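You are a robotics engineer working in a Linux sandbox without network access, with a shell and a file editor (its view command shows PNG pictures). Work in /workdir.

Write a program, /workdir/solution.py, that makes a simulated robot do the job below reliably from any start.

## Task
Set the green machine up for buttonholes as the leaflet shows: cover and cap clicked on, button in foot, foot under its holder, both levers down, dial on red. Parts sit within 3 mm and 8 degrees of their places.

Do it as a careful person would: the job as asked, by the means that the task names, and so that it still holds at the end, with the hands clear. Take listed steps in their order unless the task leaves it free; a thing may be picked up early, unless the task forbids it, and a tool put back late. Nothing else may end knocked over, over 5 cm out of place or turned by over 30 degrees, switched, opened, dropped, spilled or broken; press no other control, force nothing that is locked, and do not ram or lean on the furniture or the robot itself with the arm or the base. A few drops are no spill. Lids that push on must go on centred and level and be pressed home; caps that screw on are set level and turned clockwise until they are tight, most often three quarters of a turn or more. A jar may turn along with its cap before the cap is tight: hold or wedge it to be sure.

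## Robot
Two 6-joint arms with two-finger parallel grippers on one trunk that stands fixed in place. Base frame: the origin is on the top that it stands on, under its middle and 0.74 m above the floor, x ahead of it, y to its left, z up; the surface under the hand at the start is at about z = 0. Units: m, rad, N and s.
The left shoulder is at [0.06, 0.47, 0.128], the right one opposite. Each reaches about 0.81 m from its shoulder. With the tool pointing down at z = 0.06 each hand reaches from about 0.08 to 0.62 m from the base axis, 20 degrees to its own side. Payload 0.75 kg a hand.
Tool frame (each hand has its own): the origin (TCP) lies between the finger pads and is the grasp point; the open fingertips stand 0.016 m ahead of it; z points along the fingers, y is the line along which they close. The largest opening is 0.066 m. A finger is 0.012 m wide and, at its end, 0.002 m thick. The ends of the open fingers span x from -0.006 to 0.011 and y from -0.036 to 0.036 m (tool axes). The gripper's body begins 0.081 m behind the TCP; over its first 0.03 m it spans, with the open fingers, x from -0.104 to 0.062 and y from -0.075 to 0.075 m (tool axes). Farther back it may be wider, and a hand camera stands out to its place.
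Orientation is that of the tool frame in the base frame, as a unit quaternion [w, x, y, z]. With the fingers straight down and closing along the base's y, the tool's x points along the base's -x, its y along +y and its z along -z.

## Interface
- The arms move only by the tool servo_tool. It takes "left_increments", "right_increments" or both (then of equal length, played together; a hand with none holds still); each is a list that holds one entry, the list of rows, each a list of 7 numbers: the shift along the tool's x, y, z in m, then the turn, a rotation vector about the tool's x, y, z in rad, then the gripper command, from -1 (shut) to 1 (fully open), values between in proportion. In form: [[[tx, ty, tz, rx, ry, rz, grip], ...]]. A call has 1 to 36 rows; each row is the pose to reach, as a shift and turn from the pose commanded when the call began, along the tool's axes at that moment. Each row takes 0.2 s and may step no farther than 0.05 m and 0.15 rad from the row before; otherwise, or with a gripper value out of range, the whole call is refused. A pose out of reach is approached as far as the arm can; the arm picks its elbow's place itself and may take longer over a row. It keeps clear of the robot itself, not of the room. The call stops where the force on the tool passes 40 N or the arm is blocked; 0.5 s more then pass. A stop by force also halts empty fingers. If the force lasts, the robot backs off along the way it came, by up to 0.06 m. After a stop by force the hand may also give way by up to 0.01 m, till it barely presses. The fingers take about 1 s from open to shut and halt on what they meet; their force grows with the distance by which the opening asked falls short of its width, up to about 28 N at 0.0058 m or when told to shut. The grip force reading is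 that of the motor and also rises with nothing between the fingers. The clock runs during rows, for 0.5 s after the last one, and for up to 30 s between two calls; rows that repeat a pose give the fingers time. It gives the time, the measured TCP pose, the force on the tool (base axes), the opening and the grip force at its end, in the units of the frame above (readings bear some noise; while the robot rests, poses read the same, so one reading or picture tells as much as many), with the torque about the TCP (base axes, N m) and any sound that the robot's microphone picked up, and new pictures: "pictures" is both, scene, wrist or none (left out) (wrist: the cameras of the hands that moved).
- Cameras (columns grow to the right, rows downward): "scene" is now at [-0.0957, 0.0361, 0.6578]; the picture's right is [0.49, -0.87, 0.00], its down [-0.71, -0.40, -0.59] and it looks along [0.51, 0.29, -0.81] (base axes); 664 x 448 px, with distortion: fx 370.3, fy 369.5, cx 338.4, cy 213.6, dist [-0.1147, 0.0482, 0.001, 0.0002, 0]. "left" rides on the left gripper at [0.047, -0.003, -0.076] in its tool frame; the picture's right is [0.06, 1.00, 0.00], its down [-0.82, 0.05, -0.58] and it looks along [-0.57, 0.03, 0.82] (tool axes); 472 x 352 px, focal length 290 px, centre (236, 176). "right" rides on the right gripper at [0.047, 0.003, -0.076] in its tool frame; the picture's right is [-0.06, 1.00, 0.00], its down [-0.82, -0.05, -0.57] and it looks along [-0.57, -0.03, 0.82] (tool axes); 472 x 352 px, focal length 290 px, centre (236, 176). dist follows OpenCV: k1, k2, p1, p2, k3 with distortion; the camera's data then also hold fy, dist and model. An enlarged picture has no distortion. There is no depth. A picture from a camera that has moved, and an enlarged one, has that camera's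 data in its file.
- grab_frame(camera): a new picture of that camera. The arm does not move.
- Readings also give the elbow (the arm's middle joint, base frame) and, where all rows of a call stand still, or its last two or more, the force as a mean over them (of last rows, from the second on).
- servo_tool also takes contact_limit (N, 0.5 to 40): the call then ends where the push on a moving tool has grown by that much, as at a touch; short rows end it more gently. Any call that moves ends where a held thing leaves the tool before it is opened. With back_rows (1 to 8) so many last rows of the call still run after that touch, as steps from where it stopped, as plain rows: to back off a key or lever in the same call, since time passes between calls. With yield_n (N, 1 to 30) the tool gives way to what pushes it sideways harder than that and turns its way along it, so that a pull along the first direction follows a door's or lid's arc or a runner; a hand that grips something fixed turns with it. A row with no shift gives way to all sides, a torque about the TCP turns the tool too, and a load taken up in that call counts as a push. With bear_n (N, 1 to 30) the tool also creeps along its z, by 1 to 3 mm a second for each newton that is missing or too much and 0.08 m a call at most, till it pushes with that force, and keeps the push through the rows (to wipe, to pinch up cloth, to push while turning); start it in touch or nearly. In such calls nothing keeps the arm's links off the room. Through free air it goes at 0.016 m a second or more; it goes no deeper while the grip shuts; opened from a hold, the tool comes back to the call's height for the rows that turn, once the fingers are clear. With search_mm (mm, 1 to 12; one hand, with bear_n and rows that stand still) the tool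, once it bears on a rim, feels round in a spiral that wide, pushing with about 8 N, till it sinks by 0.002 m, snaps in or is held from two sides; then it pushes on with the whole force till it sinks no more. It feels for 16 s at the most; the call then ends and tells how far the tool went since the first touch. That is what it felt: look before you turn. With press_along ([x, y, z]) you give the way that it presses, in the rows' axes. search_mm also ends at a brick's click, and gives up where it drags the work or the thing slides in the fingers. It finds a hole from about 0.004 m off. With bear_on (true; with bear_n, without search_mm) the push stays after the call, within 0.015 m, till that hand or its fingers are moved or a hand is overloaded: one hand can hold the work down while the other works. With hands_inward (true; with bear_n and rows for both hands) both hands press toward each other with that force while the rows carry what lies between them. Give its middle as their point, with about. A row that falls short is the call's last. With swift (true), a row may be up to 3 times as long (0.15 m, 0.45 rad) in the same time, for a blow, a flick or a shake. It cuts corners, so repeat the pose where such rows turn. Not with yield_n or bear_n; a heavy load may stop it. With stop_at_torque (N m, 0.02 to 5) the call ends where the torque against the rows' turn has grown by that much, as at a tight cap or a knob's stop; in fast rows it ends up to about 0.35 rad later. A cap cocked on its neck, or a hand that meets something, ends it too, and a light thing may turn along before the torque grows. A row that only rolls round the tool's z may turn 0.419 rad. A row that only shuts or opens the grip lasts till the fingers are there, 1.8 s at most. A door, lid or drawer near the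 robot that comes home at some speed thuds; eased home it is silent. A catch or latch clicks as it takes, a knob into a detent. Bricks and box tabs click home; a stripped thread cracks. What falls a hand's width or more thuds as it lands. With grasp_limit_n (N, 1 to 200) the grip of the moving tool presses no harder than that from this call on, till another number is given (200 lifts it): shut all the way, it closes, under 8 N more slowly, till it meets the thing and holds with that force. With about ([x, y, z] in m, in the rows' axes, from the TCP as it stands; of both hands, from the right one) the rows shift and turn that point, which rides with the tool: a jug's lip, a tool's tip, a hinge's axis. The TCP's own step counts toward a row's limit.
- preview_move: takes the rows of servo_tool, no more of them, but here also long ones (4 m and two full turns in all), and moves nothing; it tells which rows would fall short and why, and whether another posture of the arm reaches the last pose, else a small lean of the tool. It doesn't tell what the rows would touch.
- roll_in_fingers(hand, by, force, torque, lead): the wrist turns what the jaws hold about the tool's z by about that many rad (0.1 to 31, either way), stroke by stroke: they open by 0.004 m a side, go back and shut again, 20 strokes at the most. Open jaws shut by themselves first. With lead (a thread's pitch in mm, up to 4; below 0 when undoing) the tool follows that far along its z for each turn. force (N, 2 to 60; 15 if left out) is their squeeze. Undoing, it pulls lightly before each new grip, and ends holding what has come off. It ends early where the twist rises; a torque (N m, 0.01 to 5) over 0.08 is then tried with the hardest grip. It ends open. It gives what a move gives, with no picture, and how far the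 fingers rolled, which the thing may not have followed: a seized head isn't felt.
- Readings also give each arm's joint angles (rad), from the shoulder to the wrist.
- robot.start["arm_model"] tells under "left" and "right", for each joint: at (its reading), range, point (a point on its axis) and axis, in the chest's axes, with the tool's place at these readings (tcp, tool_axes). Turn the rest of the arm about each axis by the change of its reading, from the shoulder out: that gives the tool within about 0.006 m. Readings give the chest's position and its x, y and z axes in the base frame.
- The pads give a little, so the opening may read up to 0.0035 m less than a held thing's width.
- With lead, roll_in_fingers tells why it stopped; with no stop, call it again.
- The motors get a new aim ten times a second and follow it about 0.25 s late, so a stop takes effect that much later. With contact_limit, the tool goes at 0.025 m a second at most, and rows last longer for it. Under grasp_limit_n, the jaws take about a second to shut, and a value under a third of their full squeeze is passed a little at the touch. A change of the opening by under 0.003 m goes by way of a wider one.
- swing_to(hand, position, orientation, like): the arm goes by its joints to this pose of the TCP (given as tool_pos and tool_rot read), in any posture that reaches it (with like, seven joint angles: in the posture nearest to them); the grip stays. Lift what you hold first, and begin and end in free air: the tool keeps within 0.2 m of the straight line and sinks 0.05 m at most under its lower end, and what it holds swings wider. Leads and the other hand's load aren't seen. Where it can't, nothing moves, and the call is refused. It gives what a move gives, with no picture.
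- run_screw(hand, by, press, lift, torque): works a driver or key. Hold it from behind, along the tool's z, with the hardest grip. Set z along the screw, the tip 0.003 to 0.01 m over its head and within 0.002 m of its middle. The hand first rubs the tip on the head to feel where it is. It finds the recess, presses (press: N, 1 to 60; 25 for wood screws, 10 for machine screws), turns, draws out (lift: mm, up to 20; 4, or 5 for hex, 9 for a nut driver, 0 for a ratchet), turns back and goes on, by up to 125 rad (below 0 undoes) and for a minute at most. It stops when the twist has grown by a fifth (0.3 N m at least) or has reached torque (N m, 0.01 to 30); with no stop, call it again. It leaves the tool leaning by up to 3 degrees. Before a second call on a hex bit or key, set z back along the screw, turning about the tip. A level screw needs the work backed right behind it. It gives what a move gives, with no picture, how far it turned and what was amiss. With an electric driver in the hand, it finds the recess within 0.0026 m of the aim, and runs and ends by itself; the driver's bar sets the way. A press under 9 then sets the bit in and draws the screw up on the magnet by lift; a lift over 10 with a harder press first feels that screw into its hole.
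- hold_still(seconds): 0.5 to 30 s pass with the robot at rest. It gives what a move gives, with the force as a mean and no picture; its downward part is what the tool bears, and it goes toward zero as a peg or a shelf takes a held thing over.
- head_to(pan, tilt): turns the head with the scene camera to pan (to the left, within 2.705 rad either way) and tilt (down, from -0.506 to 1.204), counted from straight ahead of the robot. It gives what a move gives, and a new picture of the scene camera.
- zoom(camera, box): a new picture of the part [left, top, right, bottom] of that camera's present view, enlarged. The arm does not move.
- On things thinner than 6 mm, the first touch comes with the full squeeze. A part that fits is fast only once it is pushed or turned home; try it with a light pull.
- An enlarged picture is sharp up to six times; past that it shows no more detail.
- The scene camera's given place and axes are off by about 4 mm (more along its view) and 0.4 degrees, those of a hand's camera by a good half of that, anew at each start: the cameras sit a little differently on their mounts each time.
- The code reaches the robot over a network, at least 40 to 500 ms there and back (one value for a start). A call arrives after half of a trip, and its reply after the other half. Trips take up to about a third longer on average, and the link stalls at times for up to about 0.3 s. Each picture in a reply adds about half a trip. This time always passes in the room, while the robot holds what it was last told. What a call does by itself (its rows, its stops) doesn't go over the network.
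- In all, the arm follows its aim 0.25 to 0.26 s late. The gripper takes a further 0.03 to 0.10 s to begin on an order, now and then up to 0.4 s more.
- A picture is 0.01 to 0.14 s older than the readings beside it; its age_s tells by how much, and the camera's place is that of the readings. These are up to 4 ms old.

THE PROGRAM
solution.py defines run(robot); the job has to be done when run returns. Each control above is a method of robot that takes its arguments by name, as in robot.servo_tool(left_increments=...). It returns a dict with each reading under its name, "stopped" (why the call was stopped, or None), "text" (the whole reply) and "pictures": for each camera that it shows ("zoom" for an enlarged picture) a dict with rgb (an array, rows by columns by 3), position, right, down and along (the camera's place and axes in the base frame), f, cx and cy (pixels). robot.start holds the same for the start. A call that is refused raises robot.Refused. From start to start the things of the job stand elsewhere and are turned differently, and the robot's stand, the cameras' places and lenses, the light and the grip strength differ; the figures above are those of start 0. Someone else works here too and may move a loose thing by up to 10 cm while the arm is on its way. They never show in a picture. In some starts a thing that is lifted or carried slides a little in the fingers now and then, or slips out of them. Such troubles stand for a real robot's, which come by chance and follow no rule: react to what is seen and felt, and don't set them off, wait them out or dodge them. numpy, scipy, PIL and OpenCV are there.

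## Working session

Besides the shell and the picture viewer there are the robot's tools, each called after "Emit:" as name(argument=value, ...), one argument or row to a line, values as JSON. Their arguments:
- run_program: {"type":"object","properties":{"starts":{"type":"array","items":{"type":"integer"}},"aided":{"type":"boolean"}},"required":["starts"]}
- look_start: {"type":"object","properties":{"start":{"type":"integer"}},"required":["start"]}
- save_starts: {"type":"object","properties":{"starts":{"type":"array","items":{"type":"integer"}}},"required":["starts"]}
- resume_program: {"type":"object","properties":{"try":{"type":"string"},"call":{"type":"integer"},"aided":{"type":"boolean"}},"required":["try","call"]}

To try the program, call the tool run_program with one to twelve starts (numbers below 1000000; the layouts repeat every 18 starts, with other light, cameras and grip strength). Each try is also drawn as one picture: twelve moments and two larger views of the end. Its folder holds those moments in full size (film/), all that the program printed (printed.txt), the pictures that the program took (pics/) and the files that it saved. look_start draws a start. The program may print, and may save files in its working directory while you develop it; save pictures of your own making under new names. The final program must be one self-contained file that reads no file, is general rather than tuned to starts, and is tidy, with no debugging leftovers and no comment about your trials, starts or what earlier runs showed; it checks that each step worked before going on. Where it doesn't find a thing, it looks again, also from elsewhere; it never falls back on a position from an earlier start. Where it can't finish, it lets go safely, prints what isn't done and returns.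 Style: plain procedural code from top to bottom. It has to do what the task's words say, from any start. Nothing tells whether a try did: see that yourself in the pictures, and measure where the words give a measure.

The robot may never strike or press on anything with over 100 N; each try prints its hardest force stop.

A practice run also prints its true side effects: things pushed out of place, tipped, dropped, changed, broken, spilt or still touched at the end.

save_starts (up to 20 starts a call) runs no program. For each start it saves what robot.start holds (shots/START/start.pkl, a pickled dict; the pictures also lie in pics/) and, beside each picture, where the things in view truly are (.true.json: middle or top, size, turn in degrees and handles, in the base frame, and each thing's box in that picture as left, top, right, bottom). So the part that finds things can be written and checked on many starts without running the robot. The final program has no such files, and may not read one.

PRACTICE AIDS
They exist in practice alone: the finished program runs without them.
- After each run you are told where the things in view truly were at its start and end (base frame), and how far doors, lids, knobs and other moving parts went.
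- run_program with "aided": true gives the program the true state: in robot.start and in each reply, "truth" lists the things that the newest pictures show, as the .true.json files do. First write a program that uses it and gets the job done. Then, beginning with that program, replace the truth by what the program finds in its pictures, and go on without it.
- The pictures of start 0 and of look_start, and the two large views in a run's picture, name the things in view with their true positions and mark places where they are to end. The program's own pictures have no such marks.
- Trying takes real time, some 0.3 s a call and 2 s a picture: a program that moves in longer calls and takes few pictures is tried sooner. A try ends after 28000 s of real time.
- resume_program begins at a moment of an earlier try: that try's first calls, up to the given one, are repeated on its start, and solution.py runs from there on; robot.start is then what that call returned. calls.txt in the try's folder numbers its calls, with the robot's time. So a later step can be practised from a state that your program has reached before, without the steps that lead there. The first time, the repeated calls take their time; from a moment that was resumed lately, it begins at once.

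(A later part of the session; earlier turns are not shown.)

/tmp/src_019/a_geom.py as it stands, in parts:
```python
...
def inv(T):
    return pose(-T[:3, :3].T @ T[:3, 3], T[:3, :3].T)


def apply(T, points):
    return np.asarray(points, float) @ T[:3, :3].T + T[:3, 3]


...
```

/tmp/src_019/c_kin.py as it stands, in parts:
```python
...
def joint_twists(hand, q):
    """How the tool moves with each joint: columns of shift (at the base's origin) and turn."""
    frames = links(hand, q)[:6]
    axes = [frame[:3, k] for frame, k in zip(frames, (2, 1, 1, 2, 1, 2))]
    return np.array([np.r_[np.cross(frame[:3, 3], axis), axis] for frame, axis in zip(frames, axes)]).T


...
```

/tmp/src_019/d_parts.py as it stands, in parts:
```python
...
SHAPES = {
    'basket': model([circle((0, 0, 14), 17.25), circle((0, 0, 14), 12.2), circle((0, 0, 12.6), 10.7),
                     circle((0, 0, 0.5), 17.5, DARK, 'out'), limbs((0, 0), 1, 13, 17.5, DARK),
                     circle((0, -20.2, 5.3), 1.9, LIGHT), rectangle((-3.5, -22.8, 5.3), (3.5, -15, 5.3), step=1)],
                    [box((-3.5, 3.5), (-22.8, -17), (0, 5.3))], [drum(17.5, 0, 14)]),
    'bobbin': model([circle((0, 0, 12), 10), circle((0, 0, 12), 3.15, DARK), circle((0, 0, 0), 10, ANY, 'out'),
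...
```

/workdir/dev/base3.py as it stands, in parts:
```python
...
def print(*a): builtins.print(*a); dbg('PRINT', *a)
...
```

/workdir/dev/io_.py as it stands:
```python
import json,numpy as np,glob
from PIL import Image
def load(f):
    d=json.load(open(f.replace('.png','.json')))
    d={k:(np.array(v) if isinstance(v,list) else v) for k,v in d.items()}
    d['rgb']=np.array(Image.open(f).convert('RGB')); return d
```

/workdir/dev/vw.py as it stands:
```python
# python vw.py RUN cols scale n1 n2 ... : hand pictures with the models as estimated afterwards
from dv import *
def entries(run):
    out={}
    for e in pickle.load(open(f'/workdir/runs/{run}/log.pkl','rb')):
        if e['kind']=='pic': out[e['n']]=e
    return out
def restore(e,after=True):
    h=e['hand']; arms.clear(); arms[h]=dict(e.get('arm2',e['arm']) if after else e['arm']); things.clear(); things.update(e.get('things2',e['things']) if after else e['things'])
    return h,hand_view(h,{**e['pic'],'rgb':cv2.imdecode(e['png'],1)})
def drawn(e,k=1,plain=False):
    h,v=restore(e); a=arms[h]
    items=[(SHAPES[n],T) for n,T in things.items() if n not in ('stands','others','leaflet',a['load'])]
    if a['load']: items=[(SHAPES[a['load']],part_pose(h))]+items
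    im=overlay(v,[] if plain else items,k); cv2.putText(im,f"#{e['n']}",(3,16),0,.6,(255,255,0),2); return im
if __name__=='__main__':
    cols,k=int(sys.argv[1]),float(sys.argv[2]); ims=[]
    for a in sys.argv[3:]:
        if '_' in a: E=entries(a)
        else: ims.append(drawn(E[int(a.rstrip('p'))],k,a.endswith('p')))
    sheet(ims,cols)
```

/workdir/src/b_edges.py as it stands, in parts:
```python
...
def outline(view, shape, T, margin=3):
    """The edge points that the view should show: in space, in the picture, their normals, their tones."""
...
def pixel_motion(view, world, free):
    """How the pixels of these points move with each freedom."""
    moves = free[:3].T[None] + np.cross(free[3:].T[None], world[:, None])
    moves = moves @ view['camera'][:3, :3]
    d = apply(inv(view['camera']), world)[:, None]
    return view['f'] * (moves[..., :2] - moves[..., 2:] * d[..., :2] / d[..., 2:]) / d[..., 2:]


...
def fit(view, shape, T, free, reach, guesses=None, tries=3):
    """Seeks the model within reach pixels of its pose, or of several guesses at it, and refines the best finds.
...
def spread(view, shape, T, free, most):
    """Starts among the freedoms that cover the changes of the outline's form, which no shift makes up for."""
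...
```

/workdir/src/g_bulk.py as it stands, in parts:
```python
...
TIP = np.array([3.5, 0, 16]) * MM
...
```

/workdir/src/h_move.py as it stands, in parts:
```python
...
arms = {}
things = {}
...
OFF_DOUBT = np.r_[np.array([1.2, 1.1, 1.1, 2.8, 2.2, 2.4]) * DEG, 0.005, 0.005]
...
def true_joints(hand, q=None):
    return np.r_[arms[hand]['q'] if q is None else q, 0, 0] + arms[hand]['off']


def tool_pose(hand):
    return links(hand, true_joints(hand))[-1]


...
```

```bash
cd /workdir; ls runs | tail -30; awk '/== cam/,/== spindle/' runs/021_start16/detail.txt; awk '/== lifter/,/== button/' runs/021_start14/detail.txt; sed -n 1,40p dev/dv.py
```

```text
010_start0
010_start13
010_start16
010_start5
011_start13
012_start13
013_start13
014_start13
015_start0
015_start2
015_start3
016_start0
016_start1
016_start16
016_start2
017_start1
018_start2
018_start3
019_start0
019_start1
019_start3
019_start5
020_start0
020_start5
021_start0
021_start14
021_start15
021_start16
021_start5
021_start9
== cam call 124
  #27 sight cam 0.79 tool [ 1.   1.  -1.1] 0.2 at [ 86.5 187.8   0. ] 87 truth [ 88.  189.9] z0 yaw87 tilt0
  #28 sight cam 0.79 tool [ 0.1  0.  -0.2] 0.1 at [ 86.3 188.1   0. ] 87 truth [ 88.  189.9] z0 yaw87 tilt0
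  #29 feel 0.84 gap 34.7 d [0.1 0.  0.2] [-0.3 -0.4  0.2] at [ 86.5 188.8  27.3] yaw87 tilt0.7 truth [ 88.  189.9] z27 yaw87 tilt0
  took cam ('left', True) lean -42
  #30 feel 0.70 gap 34.7 d [-0.1  0.1  0.1] [-0.3 -0.7  0.3] at [391.5 -12.3 273.6] yaw-0 tilt0.3 truth [389.  -14.1] z277 yaw-1 tilt1
  #30 sight machine 0.67 tool [-2.1 -0.7  3.7] 0.5 
  #31 feel 0.71 gap 34.7 d [-0.   0.   0.2] [-0.1  0.   0.1] at [405.2 -64.6 255.5] yaw-1 tilt0.8 truth [405.  -65.1] z255 yaw-1 tilt1
  #31 sight machine 0.70 tool [-3.7  2.1 -2.2] 1.2 
  over [-0.6  1.5 11.7] tilt 0.3
  down [1.1 0.4 7.8] tilt 0.4
  stirred [0.6 0.1 8.1] tilt 0.5
  #32 feel 0.73 gap 34.7 d [-0.1 -0.   0. ] [ 0.  -0.1 -0. ] at [407.3 -63.9 249.7] yaw0 tilt0.1 truth [411.  -67.1] z251 yaw0 tilt1
  #32 sight machine 0.69 tool [-0.6  2.7 -6.8] 1.2 
  over [ 0.1 -0.8 13.1] tilt 0.1
  down [ 1.  -1.9  1.2] tilt 1.3
  release [ 0.2 -1.3  1.4] tilt 0.5
  #33 sight machine 0.34 tool [0. 0. 0.] 0.0 
  #33 seat cam met 0.34 [-1.  -0.1 -0.3] [ 0.3 -0.1 -0.1] seat [407.  -64.1 236.8] truth [413.  -75.1] z233 yaw-3 tilt22
== spindle call 163
== lifter call 542
  #110 sight machine 0.96 tool [-0.5  0.  -0.3] 0.3 
  #110 control lifter 0.011 truth 0.0
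    ! 1244.1 heard: click
  #111 sight machine 0.80 tool [-4.6 -3.4 -3.5] 0.9 
  #111 control lifter None truth 55.0
  #112 sight machine 0.74 tool [-9.4 -6.  -5.9] 1.1 
  #112 control lifter None truth 55.0
    ! 1275.0 heard: click, click
  #113 sight machine 0.67 tool [ 0.1 -0.6 -0. ] 0.3 
  #113 control lifter None truth 55.0
  #114 sight machine 0.69 tool [0.3 0.  0. ] 0.1 
  #114 control lifter None truth 55.0
    ! 1297.7 heard: click, click | stops so far: 1, the hardest at 40 N | stopped in row 32 (right hand): the force on the tool passed its limit at 40 N (the readings are from after the stop); the commanded pose is now the measured one
  #115 sight machine 0.67 tool [0.  0.3 0.1] 0.1 
  #115 control lifter None truth 55.0
  #116 sight machine 0.58 tool [-0.4 -0.2  0.1] 0.1 
  #116 control lifter None truth 55.0
    ! 1323.9 heard: click, click | stops so far: 2, the hardest at 40 N | stopped in row 31 (right hand): the force on the tool passed its limit at 40 N (the readings are from after the stop); the commanded pose is now the measured one
  #117 sight machine 0.69 tool [ 0.3 -0.1 -0.1] 0.0 
  #117 control lifter 0.97 truth 55.0
== button call 582
import sys,glob,os,pickle,json; sys.path.insert(0,'/workdir/dev')
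from io_ import load
from PIL import Image
import numpy as np
np.set_printoptions(suppress=True,precision=3,linewidth=160)
for f in sorted(glob.glob('/workdir/src/[a-y]_*.py')): exec(compile(open(f).read(),f,'exec'))
def overlay(view,items,k=2,crop=None):
    im=cv2.resize(view['rgb'],None,fx=k,fy=k,interpolation=cv2.INTER_CUBIC)
    for (shape,T),col in zip(items,[(255,0,255),(0,255,255),(255,255,0),(0,255,0)]*9):
        _,px,n,t=outline(view,shape,T)
        for p in px: cv2.circle(im,tuple(np.round(((p+.5)*k-.5)*16).astype(int).tolist()),16,col,-1,cv2.LINE_AA,4)
    return im
def sheet(ims,cols,out='/workdir/pics/m.png'):
    W=max(i.shape[1] for i in ims);H=max(i.shape[0] for i in ims); cols=min(cols,len(ims))
    M=np.zeros((H*((len(ims)+cols-1)//cols),W*cols,3),np.uint8)
    for k,i in enumerate(ims): M[H*(k//cols):H*(k//cols)+i.shape[0],W*(k%cols):W*(k%cols)+i.shape[1]]=i
    Image.fromarray(M).save(out)
def lview(f):
    p=load(f); return make_view(p,camera_of(p))
def show(T): return f"{(T[:3,3]*1000).round(2)} {np.degrees(turn_of(T)).round(2)}"
def ortho(v,ax,val,r0,r1,k=8,T=np.eye(4),grid=10):
    """plane axis=val (mm); horizontal range r0 of the first other axis, vertical r1 (upwards)"""
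    o=[i for i in range(3) if i!=ax]
    a=np.arange(r0[0],r0[1],np.sign(r0[1]-r0[0])/k); b=np.arange(r1[1],r1[0],-np.sign(r1[1]-r1[0])/k)
    P=np.zeros((len(b),len(a),3)); P[...,ax]=val; P[...,o[0]]=a[None]; P[...,o[1]]=b[:,None]
    px=project(v,apply(T,P/1000)).astype(np.float32)
    im=cv2.remap(v['rgb'],px[...,0],px[...,1],cv2.INTER_CUBIC)
    im=np.clip(im*(170/np.percentile(im,90)),0,255).astype(np.uint8); g=im.copy()
    for t in range(-1000,1000,grid):
        if min(r0)<t<max(r0): c=int(abs(t-r0[0])*k); cv2.line(g,(c,0),(c,9999),(0,0,255)); cv2.putText(im,str(t),(c+1,12),0,.4,(255,255,0));cv2.putText(g,str(t),(c+1,12),0,.4,(255,255,0))
        if min(r1)<t<max(r1): c=int(abs(r1[1]-t)*k); cv2.line(g,(0,c),(9999,c),(0,0,255)); cv2.putText(im,str(t),(1,c-1),0,.4,(255,255,0));cv2.putText(g,str(t),(1,c-1),0,.4,(255,255,0))
    return cv2.addWeighted(im,.65,g,.35,0)
```

```bash
cd /workdir/dev; python vw.py 2 1.6 021_start16 30 31 32 33
```

```text
(no output)
```

View /workdir/pics/m.png

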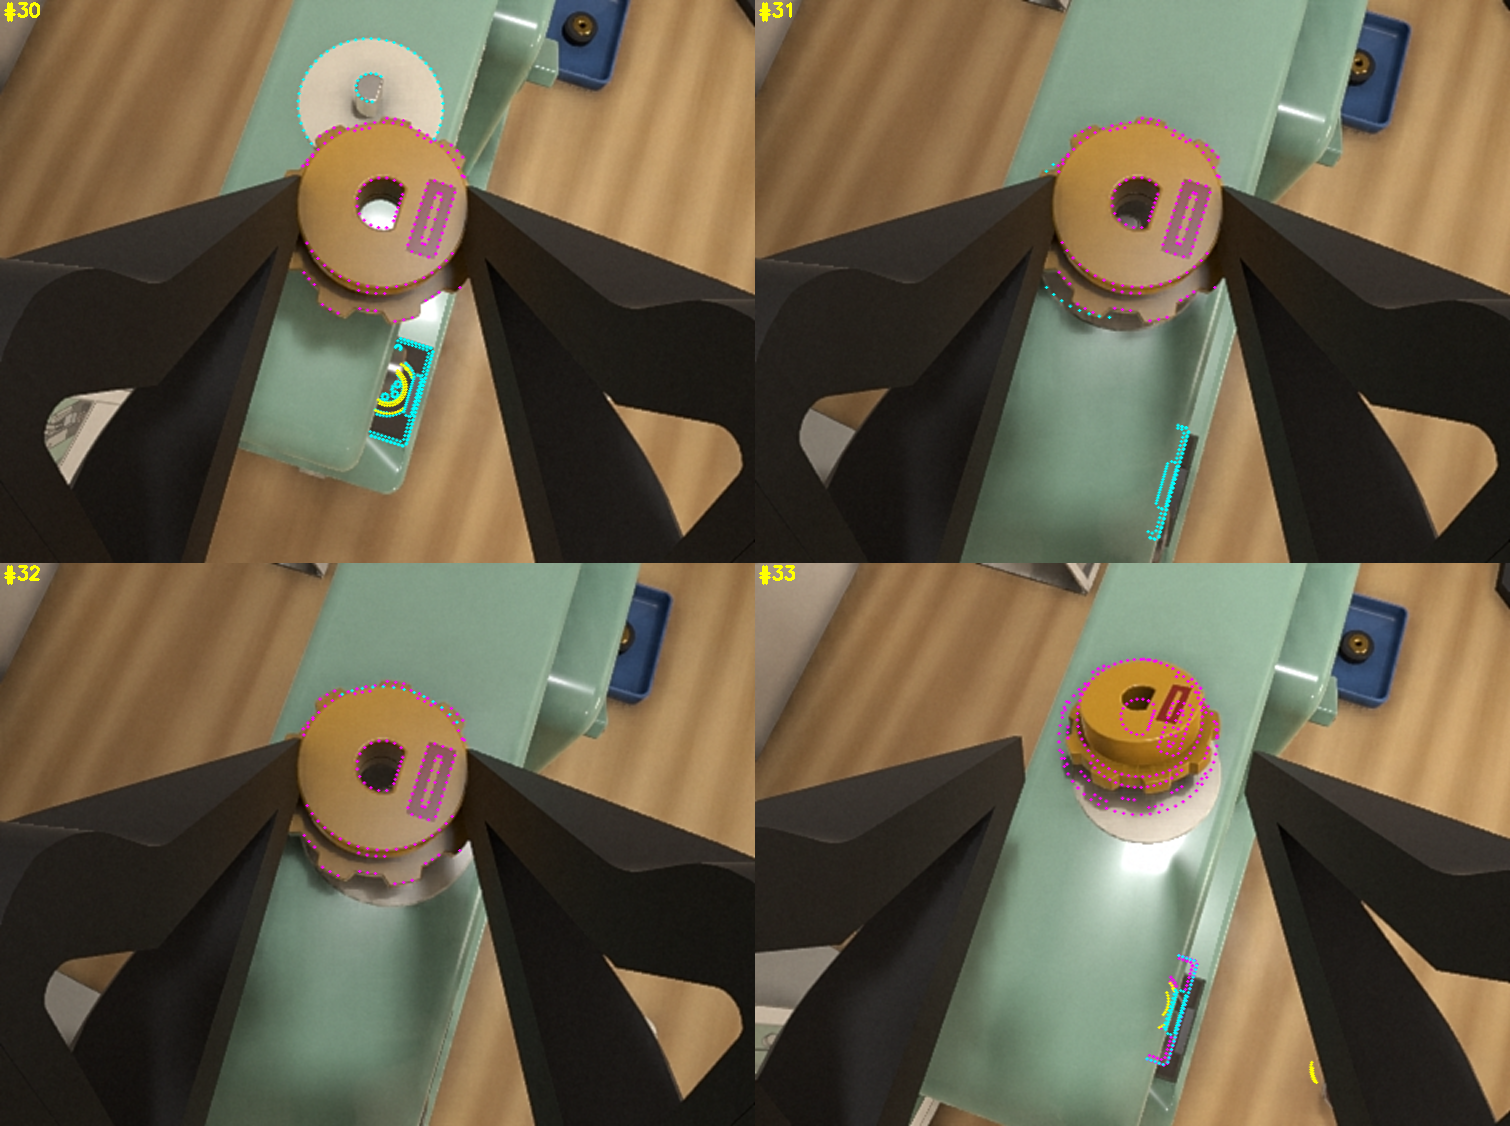

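```bash
cd /workdir; for s in 0 5 9 14 15 16; do d=runs/021_start$s; echo $s $(stat -c %w $d | cut -c12-19) $(stat -c %w $d/detail.txt | cut -c12-19) $(stat -c %y $d/detail.txt | cut -c12-19) $(wc -l < $d/calls.txt) $(tail -1 $d/calls.txt | cut -c1-60); done; ls runs/021_start5 | head; du -sh runs; df -h /workdir | tail -1; nproc
```

```text
0 01:49:12 01:49:14 02:09:03 543 543 1083.1 s servo_tool
5 01:49:12 01:49:13 02:13:51 658 658 1355.8 s servo_tool
9 01:49:30 01:49:31 02:05:42 394 394 834.8 s swing_to
14 01:49:30 01:49:31 02:16:10 672 672 1547.9 s servo_tool
15 01:49:13 01:49:14 02:07:54 476 476 946.9 s servo_tool
16 01:49:12 01:49:14 02:09:32 502 502 1083.7 s servo_tool
calls.txt
detail.txt
film
film.png
log.pkl
pics
printed.txt
solution.py
1.1G	runs
/dev/vda        252G  2.6G   79G   4% /
2
```

```bash
cd /workdir; awk '/== button/,/== trip/' runs/021_start0/detail.txt | head -60; echo; awk '/== button/,/== trip/' runs/021_start5/detail.txt;  awk '/== foot/,/== lifter/' runs/021_start9/detail.txt | head -50
```

```text
== button call 458
  #87 sight button 0.80 tool [-0.  -0.5 -0.2] 0.1 at [366.2 304.7  14. ] 97 truth [366.  304.6] z14 yaw9 tilt0
  #88 sight button 0.80 tool [-0.   0.1 -0.2] 0.0 at [365.8 304.6  14. ] 8 truth [366.  304.6] z14 yaw9 tilt0
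  #89 feel 0.74 gap 18.5 d [-0.4 -0.1  0.3] [ 0.2 -0.2 -0.3] at [367.1 304.1  42.5] yaw8 tilt0.7 truth [367.  304.6] z43 yaw13 tilt0
  took button ('left', True) lean -35
  #90 feel 0.74 gap 18.5 d [ 0.3  0.1 -0.1] [ 0.2  0.1 -0.2] at [420.   49.9 104.8] yaw-137 tilt0.4 truth [420.   49.6] z105 yaw-133 tilt1
  #90 sight machine 0.78 tool [ 0.6 -0.   2.4] 0.3 
  #90 sight foot 0.78 tool [-0.1 -0.1 -0.9] 0.2 at [369.6  37.2  72.4] -0 truth [370.   39.6] z72 yaw0 tilt0
  #91 feel 0.71 gap 18.5 d [ 0.3  0.1 -0.3] [-0.   0.2 -0. ] at [421.6  34.7  86.5] yaw-137 tilt0.8 truth [422.   34.6] z85 yaw-132 tilt1
  #91 sight machine 0.77 tool [-0.  -0.   0.1] 0.1 
  #91 sight foot 0.81 tool [0.1 0.  0.1] 0.0 at [369.4  37.2  72.4] -0 truth [370.   39.6] z72 yaw0 tilt0
  over [-1.   0.2  9.8] tilt 0.3
  down [-1.1 -0.6  5.3] tilt 0.7
  #92 feel 0.69 gap 18.5 d [ 0.1  0.  -0.2] [ 0.   0.1 -0. ] at [418.1  35.9  80.7] yaw-137 tilt0.6 truth [418.   35.6] z79 yaw-133 tilt0
  #92 sight machine 0.72 tool [-0.1 -0.2 -0.1] 0.0 
  #92 sight foot 0.81 tool [-0.   0.1 -0.2] 0.0 at [369.5  37.   72.4] -0 truth [370.   38.6] z72 yaw0 tilt0
  #93 feel 0.69 gap 18.5 d [ 0.1 -0.  -0.1] [ 0.   0.1 -0. ] at [418.1  36.2  80. ] yaw-137 tilt0.7 truth [419.   36.6] z78 yaw-133 tilt1
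  #93 sight machine 0.73 tool [-0.  0.  0.] 0.0 
  #93 sight foot 0.84 tool [ 0.  0. -0.] 0.0 at [369.4  37.   72.4] -0 truth [370.   38.6] z72 yaw0 tilt0
  #94 feel 0.70 gap 18.5 d [ 0.   0.  -0.1] [ 0.  0. -0.] at [418.1  35.5  79.7] yaw-137 tilt0.4 truth [419.   35.6] z78 yaw-133 tilt1
  #94 sight machine 0.69 tool [-0.1  0.1 -0.1] 0.0 
  #94 sight foot 0.80 tool [0.1 0.1 0.1] 0.1 at [369.5  36.7  72.4] -1 truth [370.   38.6] z72 yaw-1 tilt1
  #95 feel 0.69 gap 18.5 d [ 0.1 -0.  -0.1] [ 0.   0.1 -0. ] at [421.4  37.   80.1] yaw-137 tilt0.8 truth [422.   37.6] z78 yaw-133 tilt2
  #95 sight machine 0.69 tool [ 0.1 -0.  -0.1] 0.1 
  #95 sight foot 0.81 tool [-0.   0.  -0.1] 0.0 at [369.5  36.6  72.4] -1 truth [370.   38.6] z72 yaw-1 tilt1
  #96 feel 0.74 gap 18.5 d [ 0.  -0.  -0.1] [ 0.  0. -0.] at [429.4  45.7  80.1] yaw-137 tilt1.3 truth [430.   45.6] z78 yaw-132 tilt2
  #96 sight machine 0.78 tool [-0.2 -0.2  0.1] 0.0 
  #96 sight foot 0.80 tool [0.2 0.1 0.1] 0.1 at [369.3  36.6  72.4] -1 truth [370.   38.6] z72 yaw-1 tilt1
  release [10.6  9.6  5. ] tilt 1.3
  #97 sight machine 0.93 tool [ 0.  -0.1  0. ] 0.0 
  #97 sight foot 0.78 tool [-0.   0.  -0.1] 0.0 at [369.2  36.6  72.4] -1 truth [369.   38.6] z72 yaw0 tilt0
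  #97 seat button met 0.21 [0.2 0.2 0.1] [ 0.  0. -0.] seat [418.7  35.9  75.3] truth [460.  131.6] z0 yaw-95 tilt180
== trip call 519

== button call 598
  #115 sight button 0.84 tool [-0.4  0.3 -0.1] 0.1 at [386.8 341.8  14. ] -97 truth [388.7 341.6] z14 yaw-9 tilt0
  #116 sight button 0.82 tool [ 0.  -0.  -0.1] 0.0 at [386.8 341.9  14. ] 80 truth [388.7 341.6] z14 yaw-9 tilt0
  #117 feel 0.45 gap 18.5 d [-0.3 -0.1  0.2] [-0. -0.  0.] at [390.8 340.6  47.7] yaw79 tilt0.3 truth [392.7 340.6] z49 yaw-10 tilt0
  took button ('left', True) lean -31
  #118 feel 0.83 gap 18.5 d [-0.3  0.1  0.4] [ 0.1 -0.  -0.1] at [477.4  91.3 103. ] yaw170 tilt0.6 truth [477.7  91.6] z103 yaw81 tilt1
  #118 sight machine 0.67 tool [ 0.2  1.7 -0.6] 0.5 
  #118 sight foot 0.75 tool [-0.1 -0.2 -1.2] 0.3 at [429.1  75.6  72.4] 1 truth [428.7  76.6] z72 yaw0 tilt0
  #119 feel 0.71 gap 18.5 d [-0.1  0.   0.2] [-0.1 -0.1  0.2] at [477.8  77.6  80.7] yaw169 tilt0.3 truth [477.7  75.6] z83 yaw81 tilt1
  #119 sight machine 0.75 tool [-0.1 -0.2  0. ] 0.0 
  #119 sight foot 0.79 tool [-0.1  0.1 -0.4] 0.1 at [428.9  75.7  72.4] 1 truth [428.7  76.6] z72 yaw0 tilt0
  #120 feel 0.73 gap 18.5 d [-0.1  0.   0.2] [-0.1 -0.   0.1] at [477.8  76.1  79.7] yaw170 tilt0.6 truth [477.7  74.6] z83 yaw82 tilt0
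  #120 sight machine 0.67 tool [-0.4  0.2  0.1] 0.1 
  #120 sight foot 0.79 tool [0.1 0.1 0. ] 0.1 at [428.9  75.6  72.4] 0 truth [428.7  76.6] z72 yaw0 tilt0
  #121 feel 0.73 gap 18.5 d [-0.  -0.   0.1] [-0.1 -0.   0.1] at [478.5  75.8  79.8] yaw170 tilt0.3 truth [478.7  74.6] z83 yaw82 tilt0
  #121 sight machine 0.72 tool [-0.  -0.1  0. ] 0.0 
  #121 sight foot 0.77 tool [ 0.1  0.  -0. ] 0.1 at [428.8  75.6  72.4] 0 truth [428.7  76.6] z72 yaw0 tilt0
  release [ 0.3 -0.1  4.5] tilt 0.4
  #122 sight machine 0.67 tool [0.3 0.1 0. ] 0.0 
  #122 sight foot 0.77 tool [-0.   0.  -0.4] 0.1 at [428.6  75.7  72.4] 1 truth [428.7  76.6] z72 yaw0 tilt0
  #122 seat button met 0.69 [-0.5  0.1 -0.1] [-0.1  0.   0.2] seat [478.1  76.4  75.3] truth [478.7  74.6] z75 yaw81 tilt0
== trip call 631
== foot call 344
  #65 sight foot 0.84 tool [-0.5  1.7 -2.3] 0.4 at [228.6 132.3   0. ] 179 truth [228.3 129.2] z0 yaw179 tilt0
  #66 sight foot 0.84 tool [-0.   0.  -0.4] 0.2 at [228.7 132.5   0. ] 179 truth [228.3 129.2] z0 yaw179 tilt0
  #67 feel 0.83 gap 19.8 d [ 0.2 -0.3  0.4] [-0.4  0.1  0.9] at [228.9 133.   28.1] yaw178 tilt0.7 truth [228.3 130.2] z28 yaw178 tilt1
  took foot ('left', False) lean -25
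  #68 feel 0.85 gap 19.8 d [-0.1  0.1  0.1] [ 0.1 -0.2 -0.2] at [220.9 206.7  30.3] yaw0 tilt0.8 truth [221.3 207.2] z31 yaw0 tilt1
  over [219.9 209.7   5.6] tilt 0.5
  down [218.4 211.9  -1.1] tilt 1.1
  release [218.4 211.9  -1.1] tilt 1.1
  #69 sight foot 0.90 tool [-0.1 -0.1 -0.2] 0.0 at [218.6 212.    0. ] -0 truth [219.3 212.2] z0 yaw0 tilt0
  #70 sight foot 0.74 tool [ 0.4  0.9 -0.2] 0.2 at [218.1 211.4   0. ] 0 truth [219.3 212.2] z0 yaw0 tilt0
  #71 sight foot 0.69 tool [ 0.   0.  -0.2] 0.1 at [217.9 211.5   0. ] 0 truth [219.3 212.2] z0 yaw0 tilt0
  #72 feel 0.72 gap 19.8 d [ 0.4  0.2 -0.5] [-0.2  0.4  0.1] at [218.2 214.3  29.8] yaw0 tilt0.6 truth [219.3 215.2] z29 yaw1 tilt0
  took foot ('left', True) lean -42
  #73 feel 0.70 gap 19.8 d [ 0.1  0.1 -0.2] [-0.1  0.2  0.1] at [369.5  99.9  77.2] yaw-1 tilt0.4 truth [371.3 101.2] z76 yaw-1 tilt1
  #73 sight machine 0.84 tool [ 0.2 -0.5  1.5] 0.3 
  #74 feel 0.64 gap 19.8 d [ 1.1 -0.   0.9] [ 0. -0. -0.] at [372.3  36.1  75.8] yaw-1 tilt0.2 truth [372.3  38.2] z73 yaw0 tilt1
  #74 sight machine 0.70 tool [-0.5  0.1  0. ] 0.1 
  over [ 0.1 -0.5  3.2] tilt 0.3
  down [ 0.7 -1.   1.4] tilt 0.4
  #75 feel 0.65 gap 19.8 d [-34.3  -0.1  14.9] [ -0.2 -39.2   0.6] at [357.2  36.4  39.8] yaw-0 tilt38.9 truth [373.3  38.2] z72 yaw0 tilt0
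  #75 sight machine 0.58 tool [ 0.  -0.1  0.3] 0.0 
    ! 833.9 stops so far: 1, the hardest at 44 N | stopped in row 4 (left hand): the force on the tool passed its limit at 44 N (the readings are from after the stop); the commanded pose is now the measured one
PRINT foot: the hand met something
PRINT foot: no room to put the foot down
PRINT foot: no room to put the foot down
PRINT foot: no room to put the foot down
PRINT foot: no room to put the foot down
PRINT Stopped: the step with the foot kept failing. Not done: foot, lifter, button, trip, dial.
PRINT no room to put the foot down
```

```bash
cd /workdir/dev; python vw.py 3 1.1 021_start14 110 111 112 117 021_start5 113 114; grep -h -A5 '== lifter' ../runs/021_start{0,5,15,16}/detail.txt
```

```text
== lifter call 445
  #85 sight machine 0.83 tool [-0.3 -0.4 -2.5] 0.7 
  #85 control lifter None truth 0.0
    ! 901.8 heard: click
  #86 sight machine 0.76 tool [ 1.2 -1.1  0.3] 0.3 
  #86 control lifter 1.002 truth 55.0
--
== lifter call 590
  #113 sight machine 0.87 tool [ 0.4 -0.1  1.2] 0.3 
  #113 control lifter None truth 0.0
    ! 1214.1 heard: click
  #114 sight machine 0.68 tool [-0.3  0.1 -0.9] 0.2 
  #114 control lifter 1.01 truth 55.0
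--
== lifter call 411
  #82 sight machine 0.76 tool [0.9 0.4 0.5] 0.3 
  #82 control lifter None truth 0.0
    ! 823.2 heard: click
  #83 sight machine 0.69 tool [ 0.4  0.2 -0.7] 0.2 
  #83 control lifter 1.007 truth 55.0
--
== lifter call 443
  #88 sight machine 0.75 tool [ 1.6  0.2 -0.2] 0.2 
  #88 control lifter None truth 0.0
    ! 950.4 heard: click
  #89 sight machine 0.69 tool [ 0.4  0.3 -0.5] 0.0 
  #89 control lifter 1.008 truth 55.0
```

View /workdir/pics/m.png

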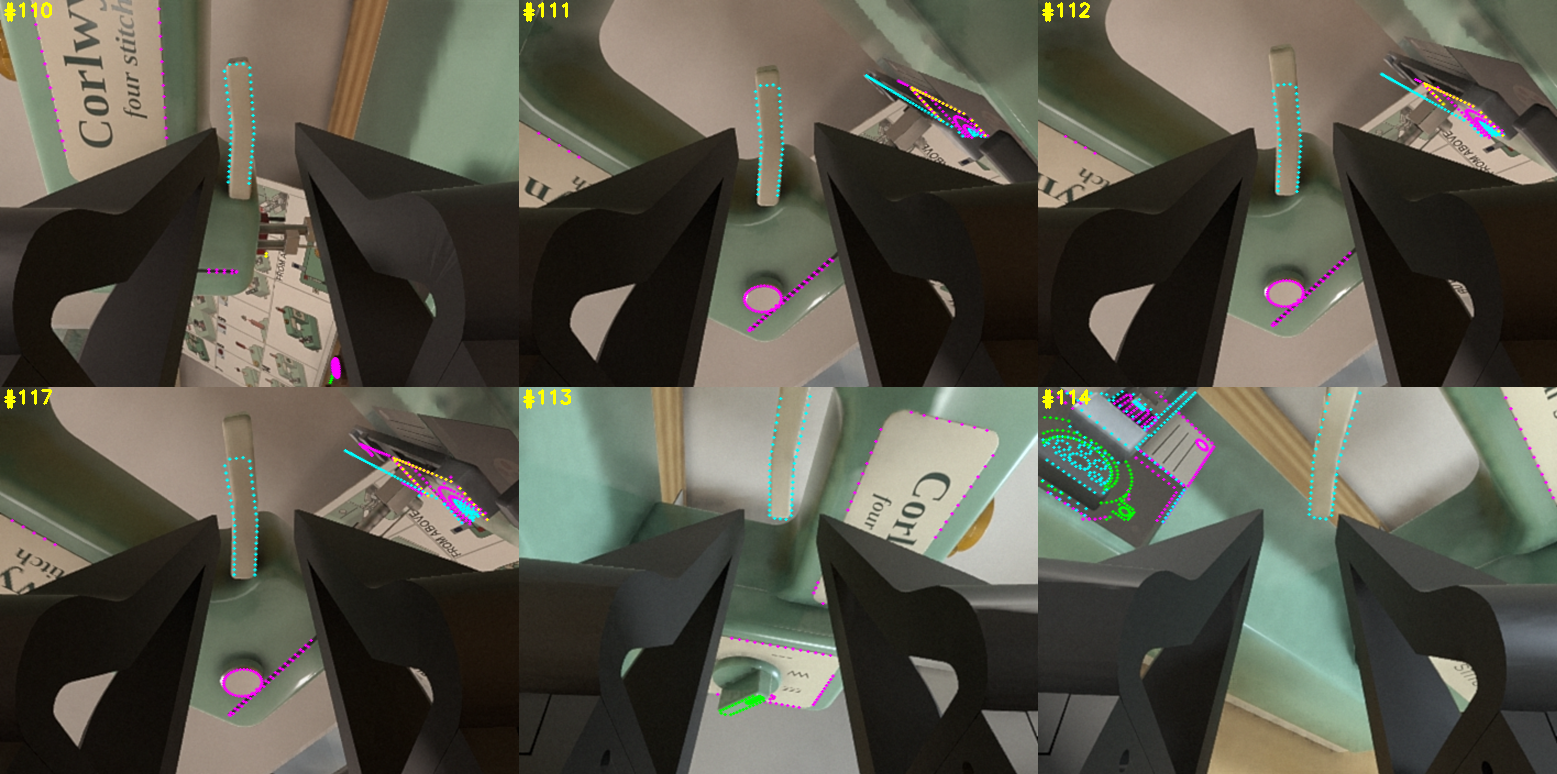

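```bash
cd /workdir/dev; cat > ev1.py <<'E'
# replay machine sights: points, narrow/wide met and corrections
from vw import *
import copy
M0=SHAPES['machine']
def passes(hand, view, name):
    arm, shape = arms[hand], SHAPES[name]
    middle = outline(view, shape, things[name])[0]
    if len(middle)<10: return len(middle),None
    out=[]
    for drift,most in ((0.04 + 0.12 * min(np.abs(arm['q'] - arm['seen_at']).max(), 1.0), 40),(0.6,180)):
        T, root = things[name], np.linalg.cholesky(arm['doubt'] + np.diag((OFF_DOUBT * drift) ** 2))
        free = -np.hstack([joint_twists(hand, true_joints(hand)), np.eye(6)[:, :2]]) @ root
        reach = np.clip(3 * np.linalg.norm(pixel_motion(view, middle.mean(0, keepdims=True), free)[0], 2), 10, 110)
        found, met, x, doubt = fit(view, shape, T, free, reach, spread(view, shape, T, free, most), 4 + most // 30)
        tip=apply(tool_pose(hand),TIP)
        out.append((met,(apply(T@inv(found),tip)-tip)*1000))
        if met>=.62: break
    return len(middle),out
import re
for run in sys.argv[1:]:
    E=entries(run); step=None
    for l in open(f'/workdir/runs/{run}/detail.txt'):
        if l.startswith('=='): step=l.split()[1]
        m=re.match(r'\s+#(\d+) sight machine',l)
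        if m:
            e=E[int(m[1])]; SHAPES['machine']={**M0,'edges':e['machine']}
            h,v=restore(e,False); n,o=passes(h,v,'machine')
            dq=np.abs(arms[h]['q']-arms[h]['seen_at']).max()
            if o is None or n<45 or len(o)>1 or np.linalg.norm(o[0][1])>3.5:
                print(run[-7:],step,m[1],h[0],f'n {n} dq {dq:.2f}',' | '.join(f'{a:.2f} {b.round(1)}' for a,b in o or []),flush=True)
E
(python ev1.py 021_start0 021_start5 021_start9 > /tmp/a.txt &  python ev1.py 021_start14 021_start15 021_start16 > /tmp/b.txt; wait); cat /tmp/a.txt /tmp/b.txt
```

```text
_start0 None 0 r n 48 dq 2.28 0.93 [-8.5 -0.  -3.7]
_start0 None 2 l n 90 dq 3.03 0.74 [-3.8  1.3  2.6]
_start0 cam 32 l n 239 dq 0.11 0.55 [0.1 0.  0. ] | 0.56 [ 0.6  0.  -0.1]
_start0 spindle 42 r n 42 dq 0.12 0.95 [-0.3 -0.3  0. ]
_start0 foot 82 l n 202 dq 0.02 0.60 [0.1 0.1 0.2] | 0.62 [ 0.1  0.1 -0.2]
_start0 button 97 l n 34 dq 0.09 0.93 [ 0.  -0.1  0. ]
_start0 trip 98 l n 156 dq 0.89 0.50 [ 0.  -1.3  0.8] | 0.53 [-0.2 -2.7  0.4]
_start0 dial 100 r n 42 dq 0.46 0.94 [-0.1 -0.1  0.1]
_start5 None 0 r n 49 dq 2.51 0.47 [ -0.3 -19.2 -11.6] | 0.49 [ -1.5 -18.5  -9.1]
_start5 None 1 r n 668 dq 1.06 0.73 [ -2.3 -10.3   3. ]
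_start5 None 3 l n 100 dq 3.25 0.78 [  0.7 -13.4   5.1]
_start5 cam 52 l n 236 dq 0.11 0.49 [0.  0.2 0.4] | 0.50 [0.2 0.9 0.8]
_start5 spindle 62 r n 31 dq 0.13 0.91 [ 0.5  0.3 -0.8]
_start5 reel 84 r n 303 dq 2.08 0.61 [ 1.1  0.5 -1.6] | 0.62 [ 1.8  0.6 -2.1]
_start5 foot 110 l n 158 dq 0.25 0.53 [-0.5 -0.   0.1] | 0.51 [-0.5 -0.   0.1]
_start5 trip 123 l n 138 dq 1.00 0.49 [ 0.5 -2.   2.1] | 0.51 [-0.2 -4.  -1.1]
_start5 dial 125 r n 45 dq 1.44 0.89 [-3.2  2.4  1.8]
_start5 dial 126 r n 316 dq 2.07 0.58 [-1.3  0.2 -0.1] | 0.58 [-1.3  0.2  0.2]
_start9 None 0 r n 48 dq 2.30 0.88 [-6.3 -4.4 -5. ]
_start9 None 1 r n 669 dq 2.59 0.59 [1.9 2.6 3.1] | 0.60 [2.  2.5 3.1]
_start9 None 2 r n 196 dq 0.72 0.63 [2.3 1.3 2.6]
_start9 None 3 l n 102 dq 3.04 0.74 [ 1.  14.2 -6.8]
_start9 None 4 l n 652 dq 2.59 0.84 [0.3 1.5 5.3]
_start9 cam 33 l n 10 dq 0.28 0.00 [-0.  0.  0.] | 0.97 [-0.  -0.2 -0.4]
_start9 cam 34 l n 0 dq 0.29 
_start9 cam 35 l n 115 dq 0.18 0.60 [-0.1 -0.3 -0.3] | 0.70 [ 0.4 -0.8 -1.9]
_start9 spindle 40 r n 26 dq 0.11 0.96 [ 0.2 -0.1 -0.7]
_start9 reel 56 r n 302 dq 0.69 0.60 [ 0.6 -0.2 -0.1] | 0.62 [ 1.2 -0.  -0.6]
_start9 reel 57 r n 156 dq 0.11 0.61 [ 0.1 -0.5 -0.2] | 0.69 [ 0.9  0.9 -4.3]
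_start9 cap 62 r n 381 dq 1.11 0.58 [ 0.5  0.2 -0.9] | 0.58 [ 0.6  0.3 -1. ]
start14 None 0 r n 51 dq 2.35 0.90 [-9.4  5.3  0.3]
start14 None 2 l n 93 dq 3.02 0.72 [-8.   1.8  1.2]
start14 cam 40 l n 165 dq 1.60 0.60 [0.8 0.8 1.2] | 0.64 [0.4 0.2 1.1]
start14 cam 42 l n 248 dq 0.09 0.58 [0.1 0.2 0.1] | 0.57 [0.  0.6 0.3]
start14 spindle 52 r n 35 dq 0.12 0.89 [ 0.4 -0.5 -0.5]
start14 cap 86 l n 0 dq 1.47 
start14 cap 88 l n 0 dq 0.45 
start14 cap 90 l n 15 dq 0.64 0.91 [-0.4 -0.5  0.2]
start14 cap 94 r n 332 dq 1.69 0.62 [1.6 1.3 0.3] | 0.62 [1.6 1.4 0.5]
start14 foot 106 l n 181 dq 0.30 0.58 [-0.2 -0.3  0.1] | 0.58 [-0.2 -0.2 -0.1]
start14 foot 107 l n 176 dq 0.02 0.60 [ 0.   0.1 -0.1] | 0.60 [-0.   0.1 -0.3]
start14 lifter 110 r n 35 dq 3.30 0.96 [-0.5  0.  -0.3]
start14 lifter 111 r n 177 dq 1.01 0.61 [-1.1 -1.1 -4.3] | 0.80 [-4.6 -3.4 -3.5]
start14 lifter 112 r n 197 dq 0.02 0.60 [-0.5 -0.5 -1. ] | 0.74 [-9.4 -6.  -5.9]
start14 lifter 116 r n 199 dq 0.01 0.58 [-0.4 -0.2  0.1] | 0.63 [-1.7 -1.4 -0.7]
start14 trip 129 l n 161 dq 0.80 0.54 [0.1 0.1 0.1] | 0.55 [-0.3 -0.2  0.5]
start14 dial 131 r n 49 dq 3.20 0.38 [-0.7  3.7  4.3] | 0.66 [-1.8 12.1  4.6]
start14 dial 132 r n 335 dq 2.09 0.54 [9.6 0.6 0.5] | 0.55 [11.1  0.8  1.3]
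start14 dial 133 r n 319 dq 0.13 0.58 [-0.1  0.2 -0.1] | 0.65 [1.  0.2 0.4]
start14 dial 134 r n 327 dq 0.13 0.60 [ 0.1  0.3 -0. ] | 0.63 [1.  0.3 0.4]
start15 None 0 r n 56 dq 2.35 0.99 [-0.9  8.9  4.1]
start15 None 2 l n 105 dq 3.04 0.75 [ -3.1 -11.8   6.4]
start15 None 3 l n 628 dq 2.58 0.89 [ 0.4  1.7 -3.3]
start15 None 4 l n 0 dq 1.02 
start15 cam 34 l n 241 dq 0.12 0.61 [0.2 0.1 0.2] | 0.62 [0.1 0.4 0.3]
start15 spindle 44 r n 44 dq 0.11 0.93 [0.1 0.4 0.1]
start15 foot 78 l n 196 dq 0.29 0.61 [ 0.1 -0.2 -0.4] | 0.61 [ 0.1 -0.2 -0.6]
start15 dial 95 r n 50 dq 1.35 0.93 [ 1.  -2.8 -3.7]
start16 None 0 r n 49 dq 2.60 0.91 [3.6 3.9 2.5]
start16 None 2 l n 93 dq 3.08 0.81 [ 9.1  1.7 -3.3]
start16 cam 30 l n 153 dq 3.24 0.67 [-2.1 -0.7  3.7]
start16 cam 31 l n 62 dq 0.24 0.53 [ 0.1  0.2 -0.1] | 0.70 [-3.4  2.2 -2.4]
start16 cam 32 l n 45 dq 0.02 0.15 [ 0.4  0.2 -0.1] | 0.78 [-0.6  2.7 -6.8]
start16 cam 33 l n 110 dq 0.12 0.34 [  1.8  -6.2 -11.9] | 0.56 [ 3.9 -5.2  5.1]
start16 spindle 43 r n 39 dq 0.13 0.39 [0.2 0.1 0.1] | 0.48 [-7.4 -1.8 -3.9]
start16 felt 53 r n 305 dq 2.94 0.64 [ 3.4 -0.6 -1.3]
start16 felt 54 r n 161 dq 0.11 0.48 [-0.1 -0.1 -0.2] | 0.51 [-0.2  0.5 -1.4]
start16 felt 55 r n 184 dq 0.19 0.61 [-0.3  0.2 -0.3] | 0.65 [-0.   0.3 -0.9]
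start16 reel 59 r n 317 dq 0.94 0.62 [-0.3  0.3 -0.2] | 0.62 [-0.5  0.3 -0. ]
start16 reel 60 r n 167 dq 0.12 0.55 [ 0.2 -0.3 -0.6] | 0.56 [ 0.4  0.1 -1.8]
start16 reel 61 r n 192 dq 0.28 0.51 [ 0.  -0.1  0.3] | 0.51 [-0.7  0.4 -0.9]
start16 cap 71 r n 335 dq 2.85 0.58 [-0.1 -0.8  0.7] | 0.59 [-0.5 -0.8  1.1]
start16 cap 72 r n 160 dq 0.13 0.48 [ 0.3 -0.2 -0.2] | 0.51 [ 0.5 -3.7  5.7]
start16 cap 73 r n 243 dq 0.13 0.58 [-0.1 -0.4  0.2] | 0.59 [-0.2 -0.5 -0.1]
start16 foot 82 l n 202 dq 0.75 0.91 [ 5.   4.2 -0.5]
start16 foot 83 l n 174 dq 0.29 0.61 [-0.1 -0.5 -0.1] | 0.62 [-0.2 -0.6 -0.3]
start16 foot 84 l n 159 dq 0.03 0.55 [ 0.2  0.  -0. ] | 0.58 [-0.1 -0.  -0.3]
start16 button 93 l n 61 dq 3.47 0.63 [-1.8 -3.   2.6]
start16 trip 98 l n 129 dq 0.97 0.51 [-0.5 -0.1 -0.1] | 0.51 [-0.5  0.   1. ]
```

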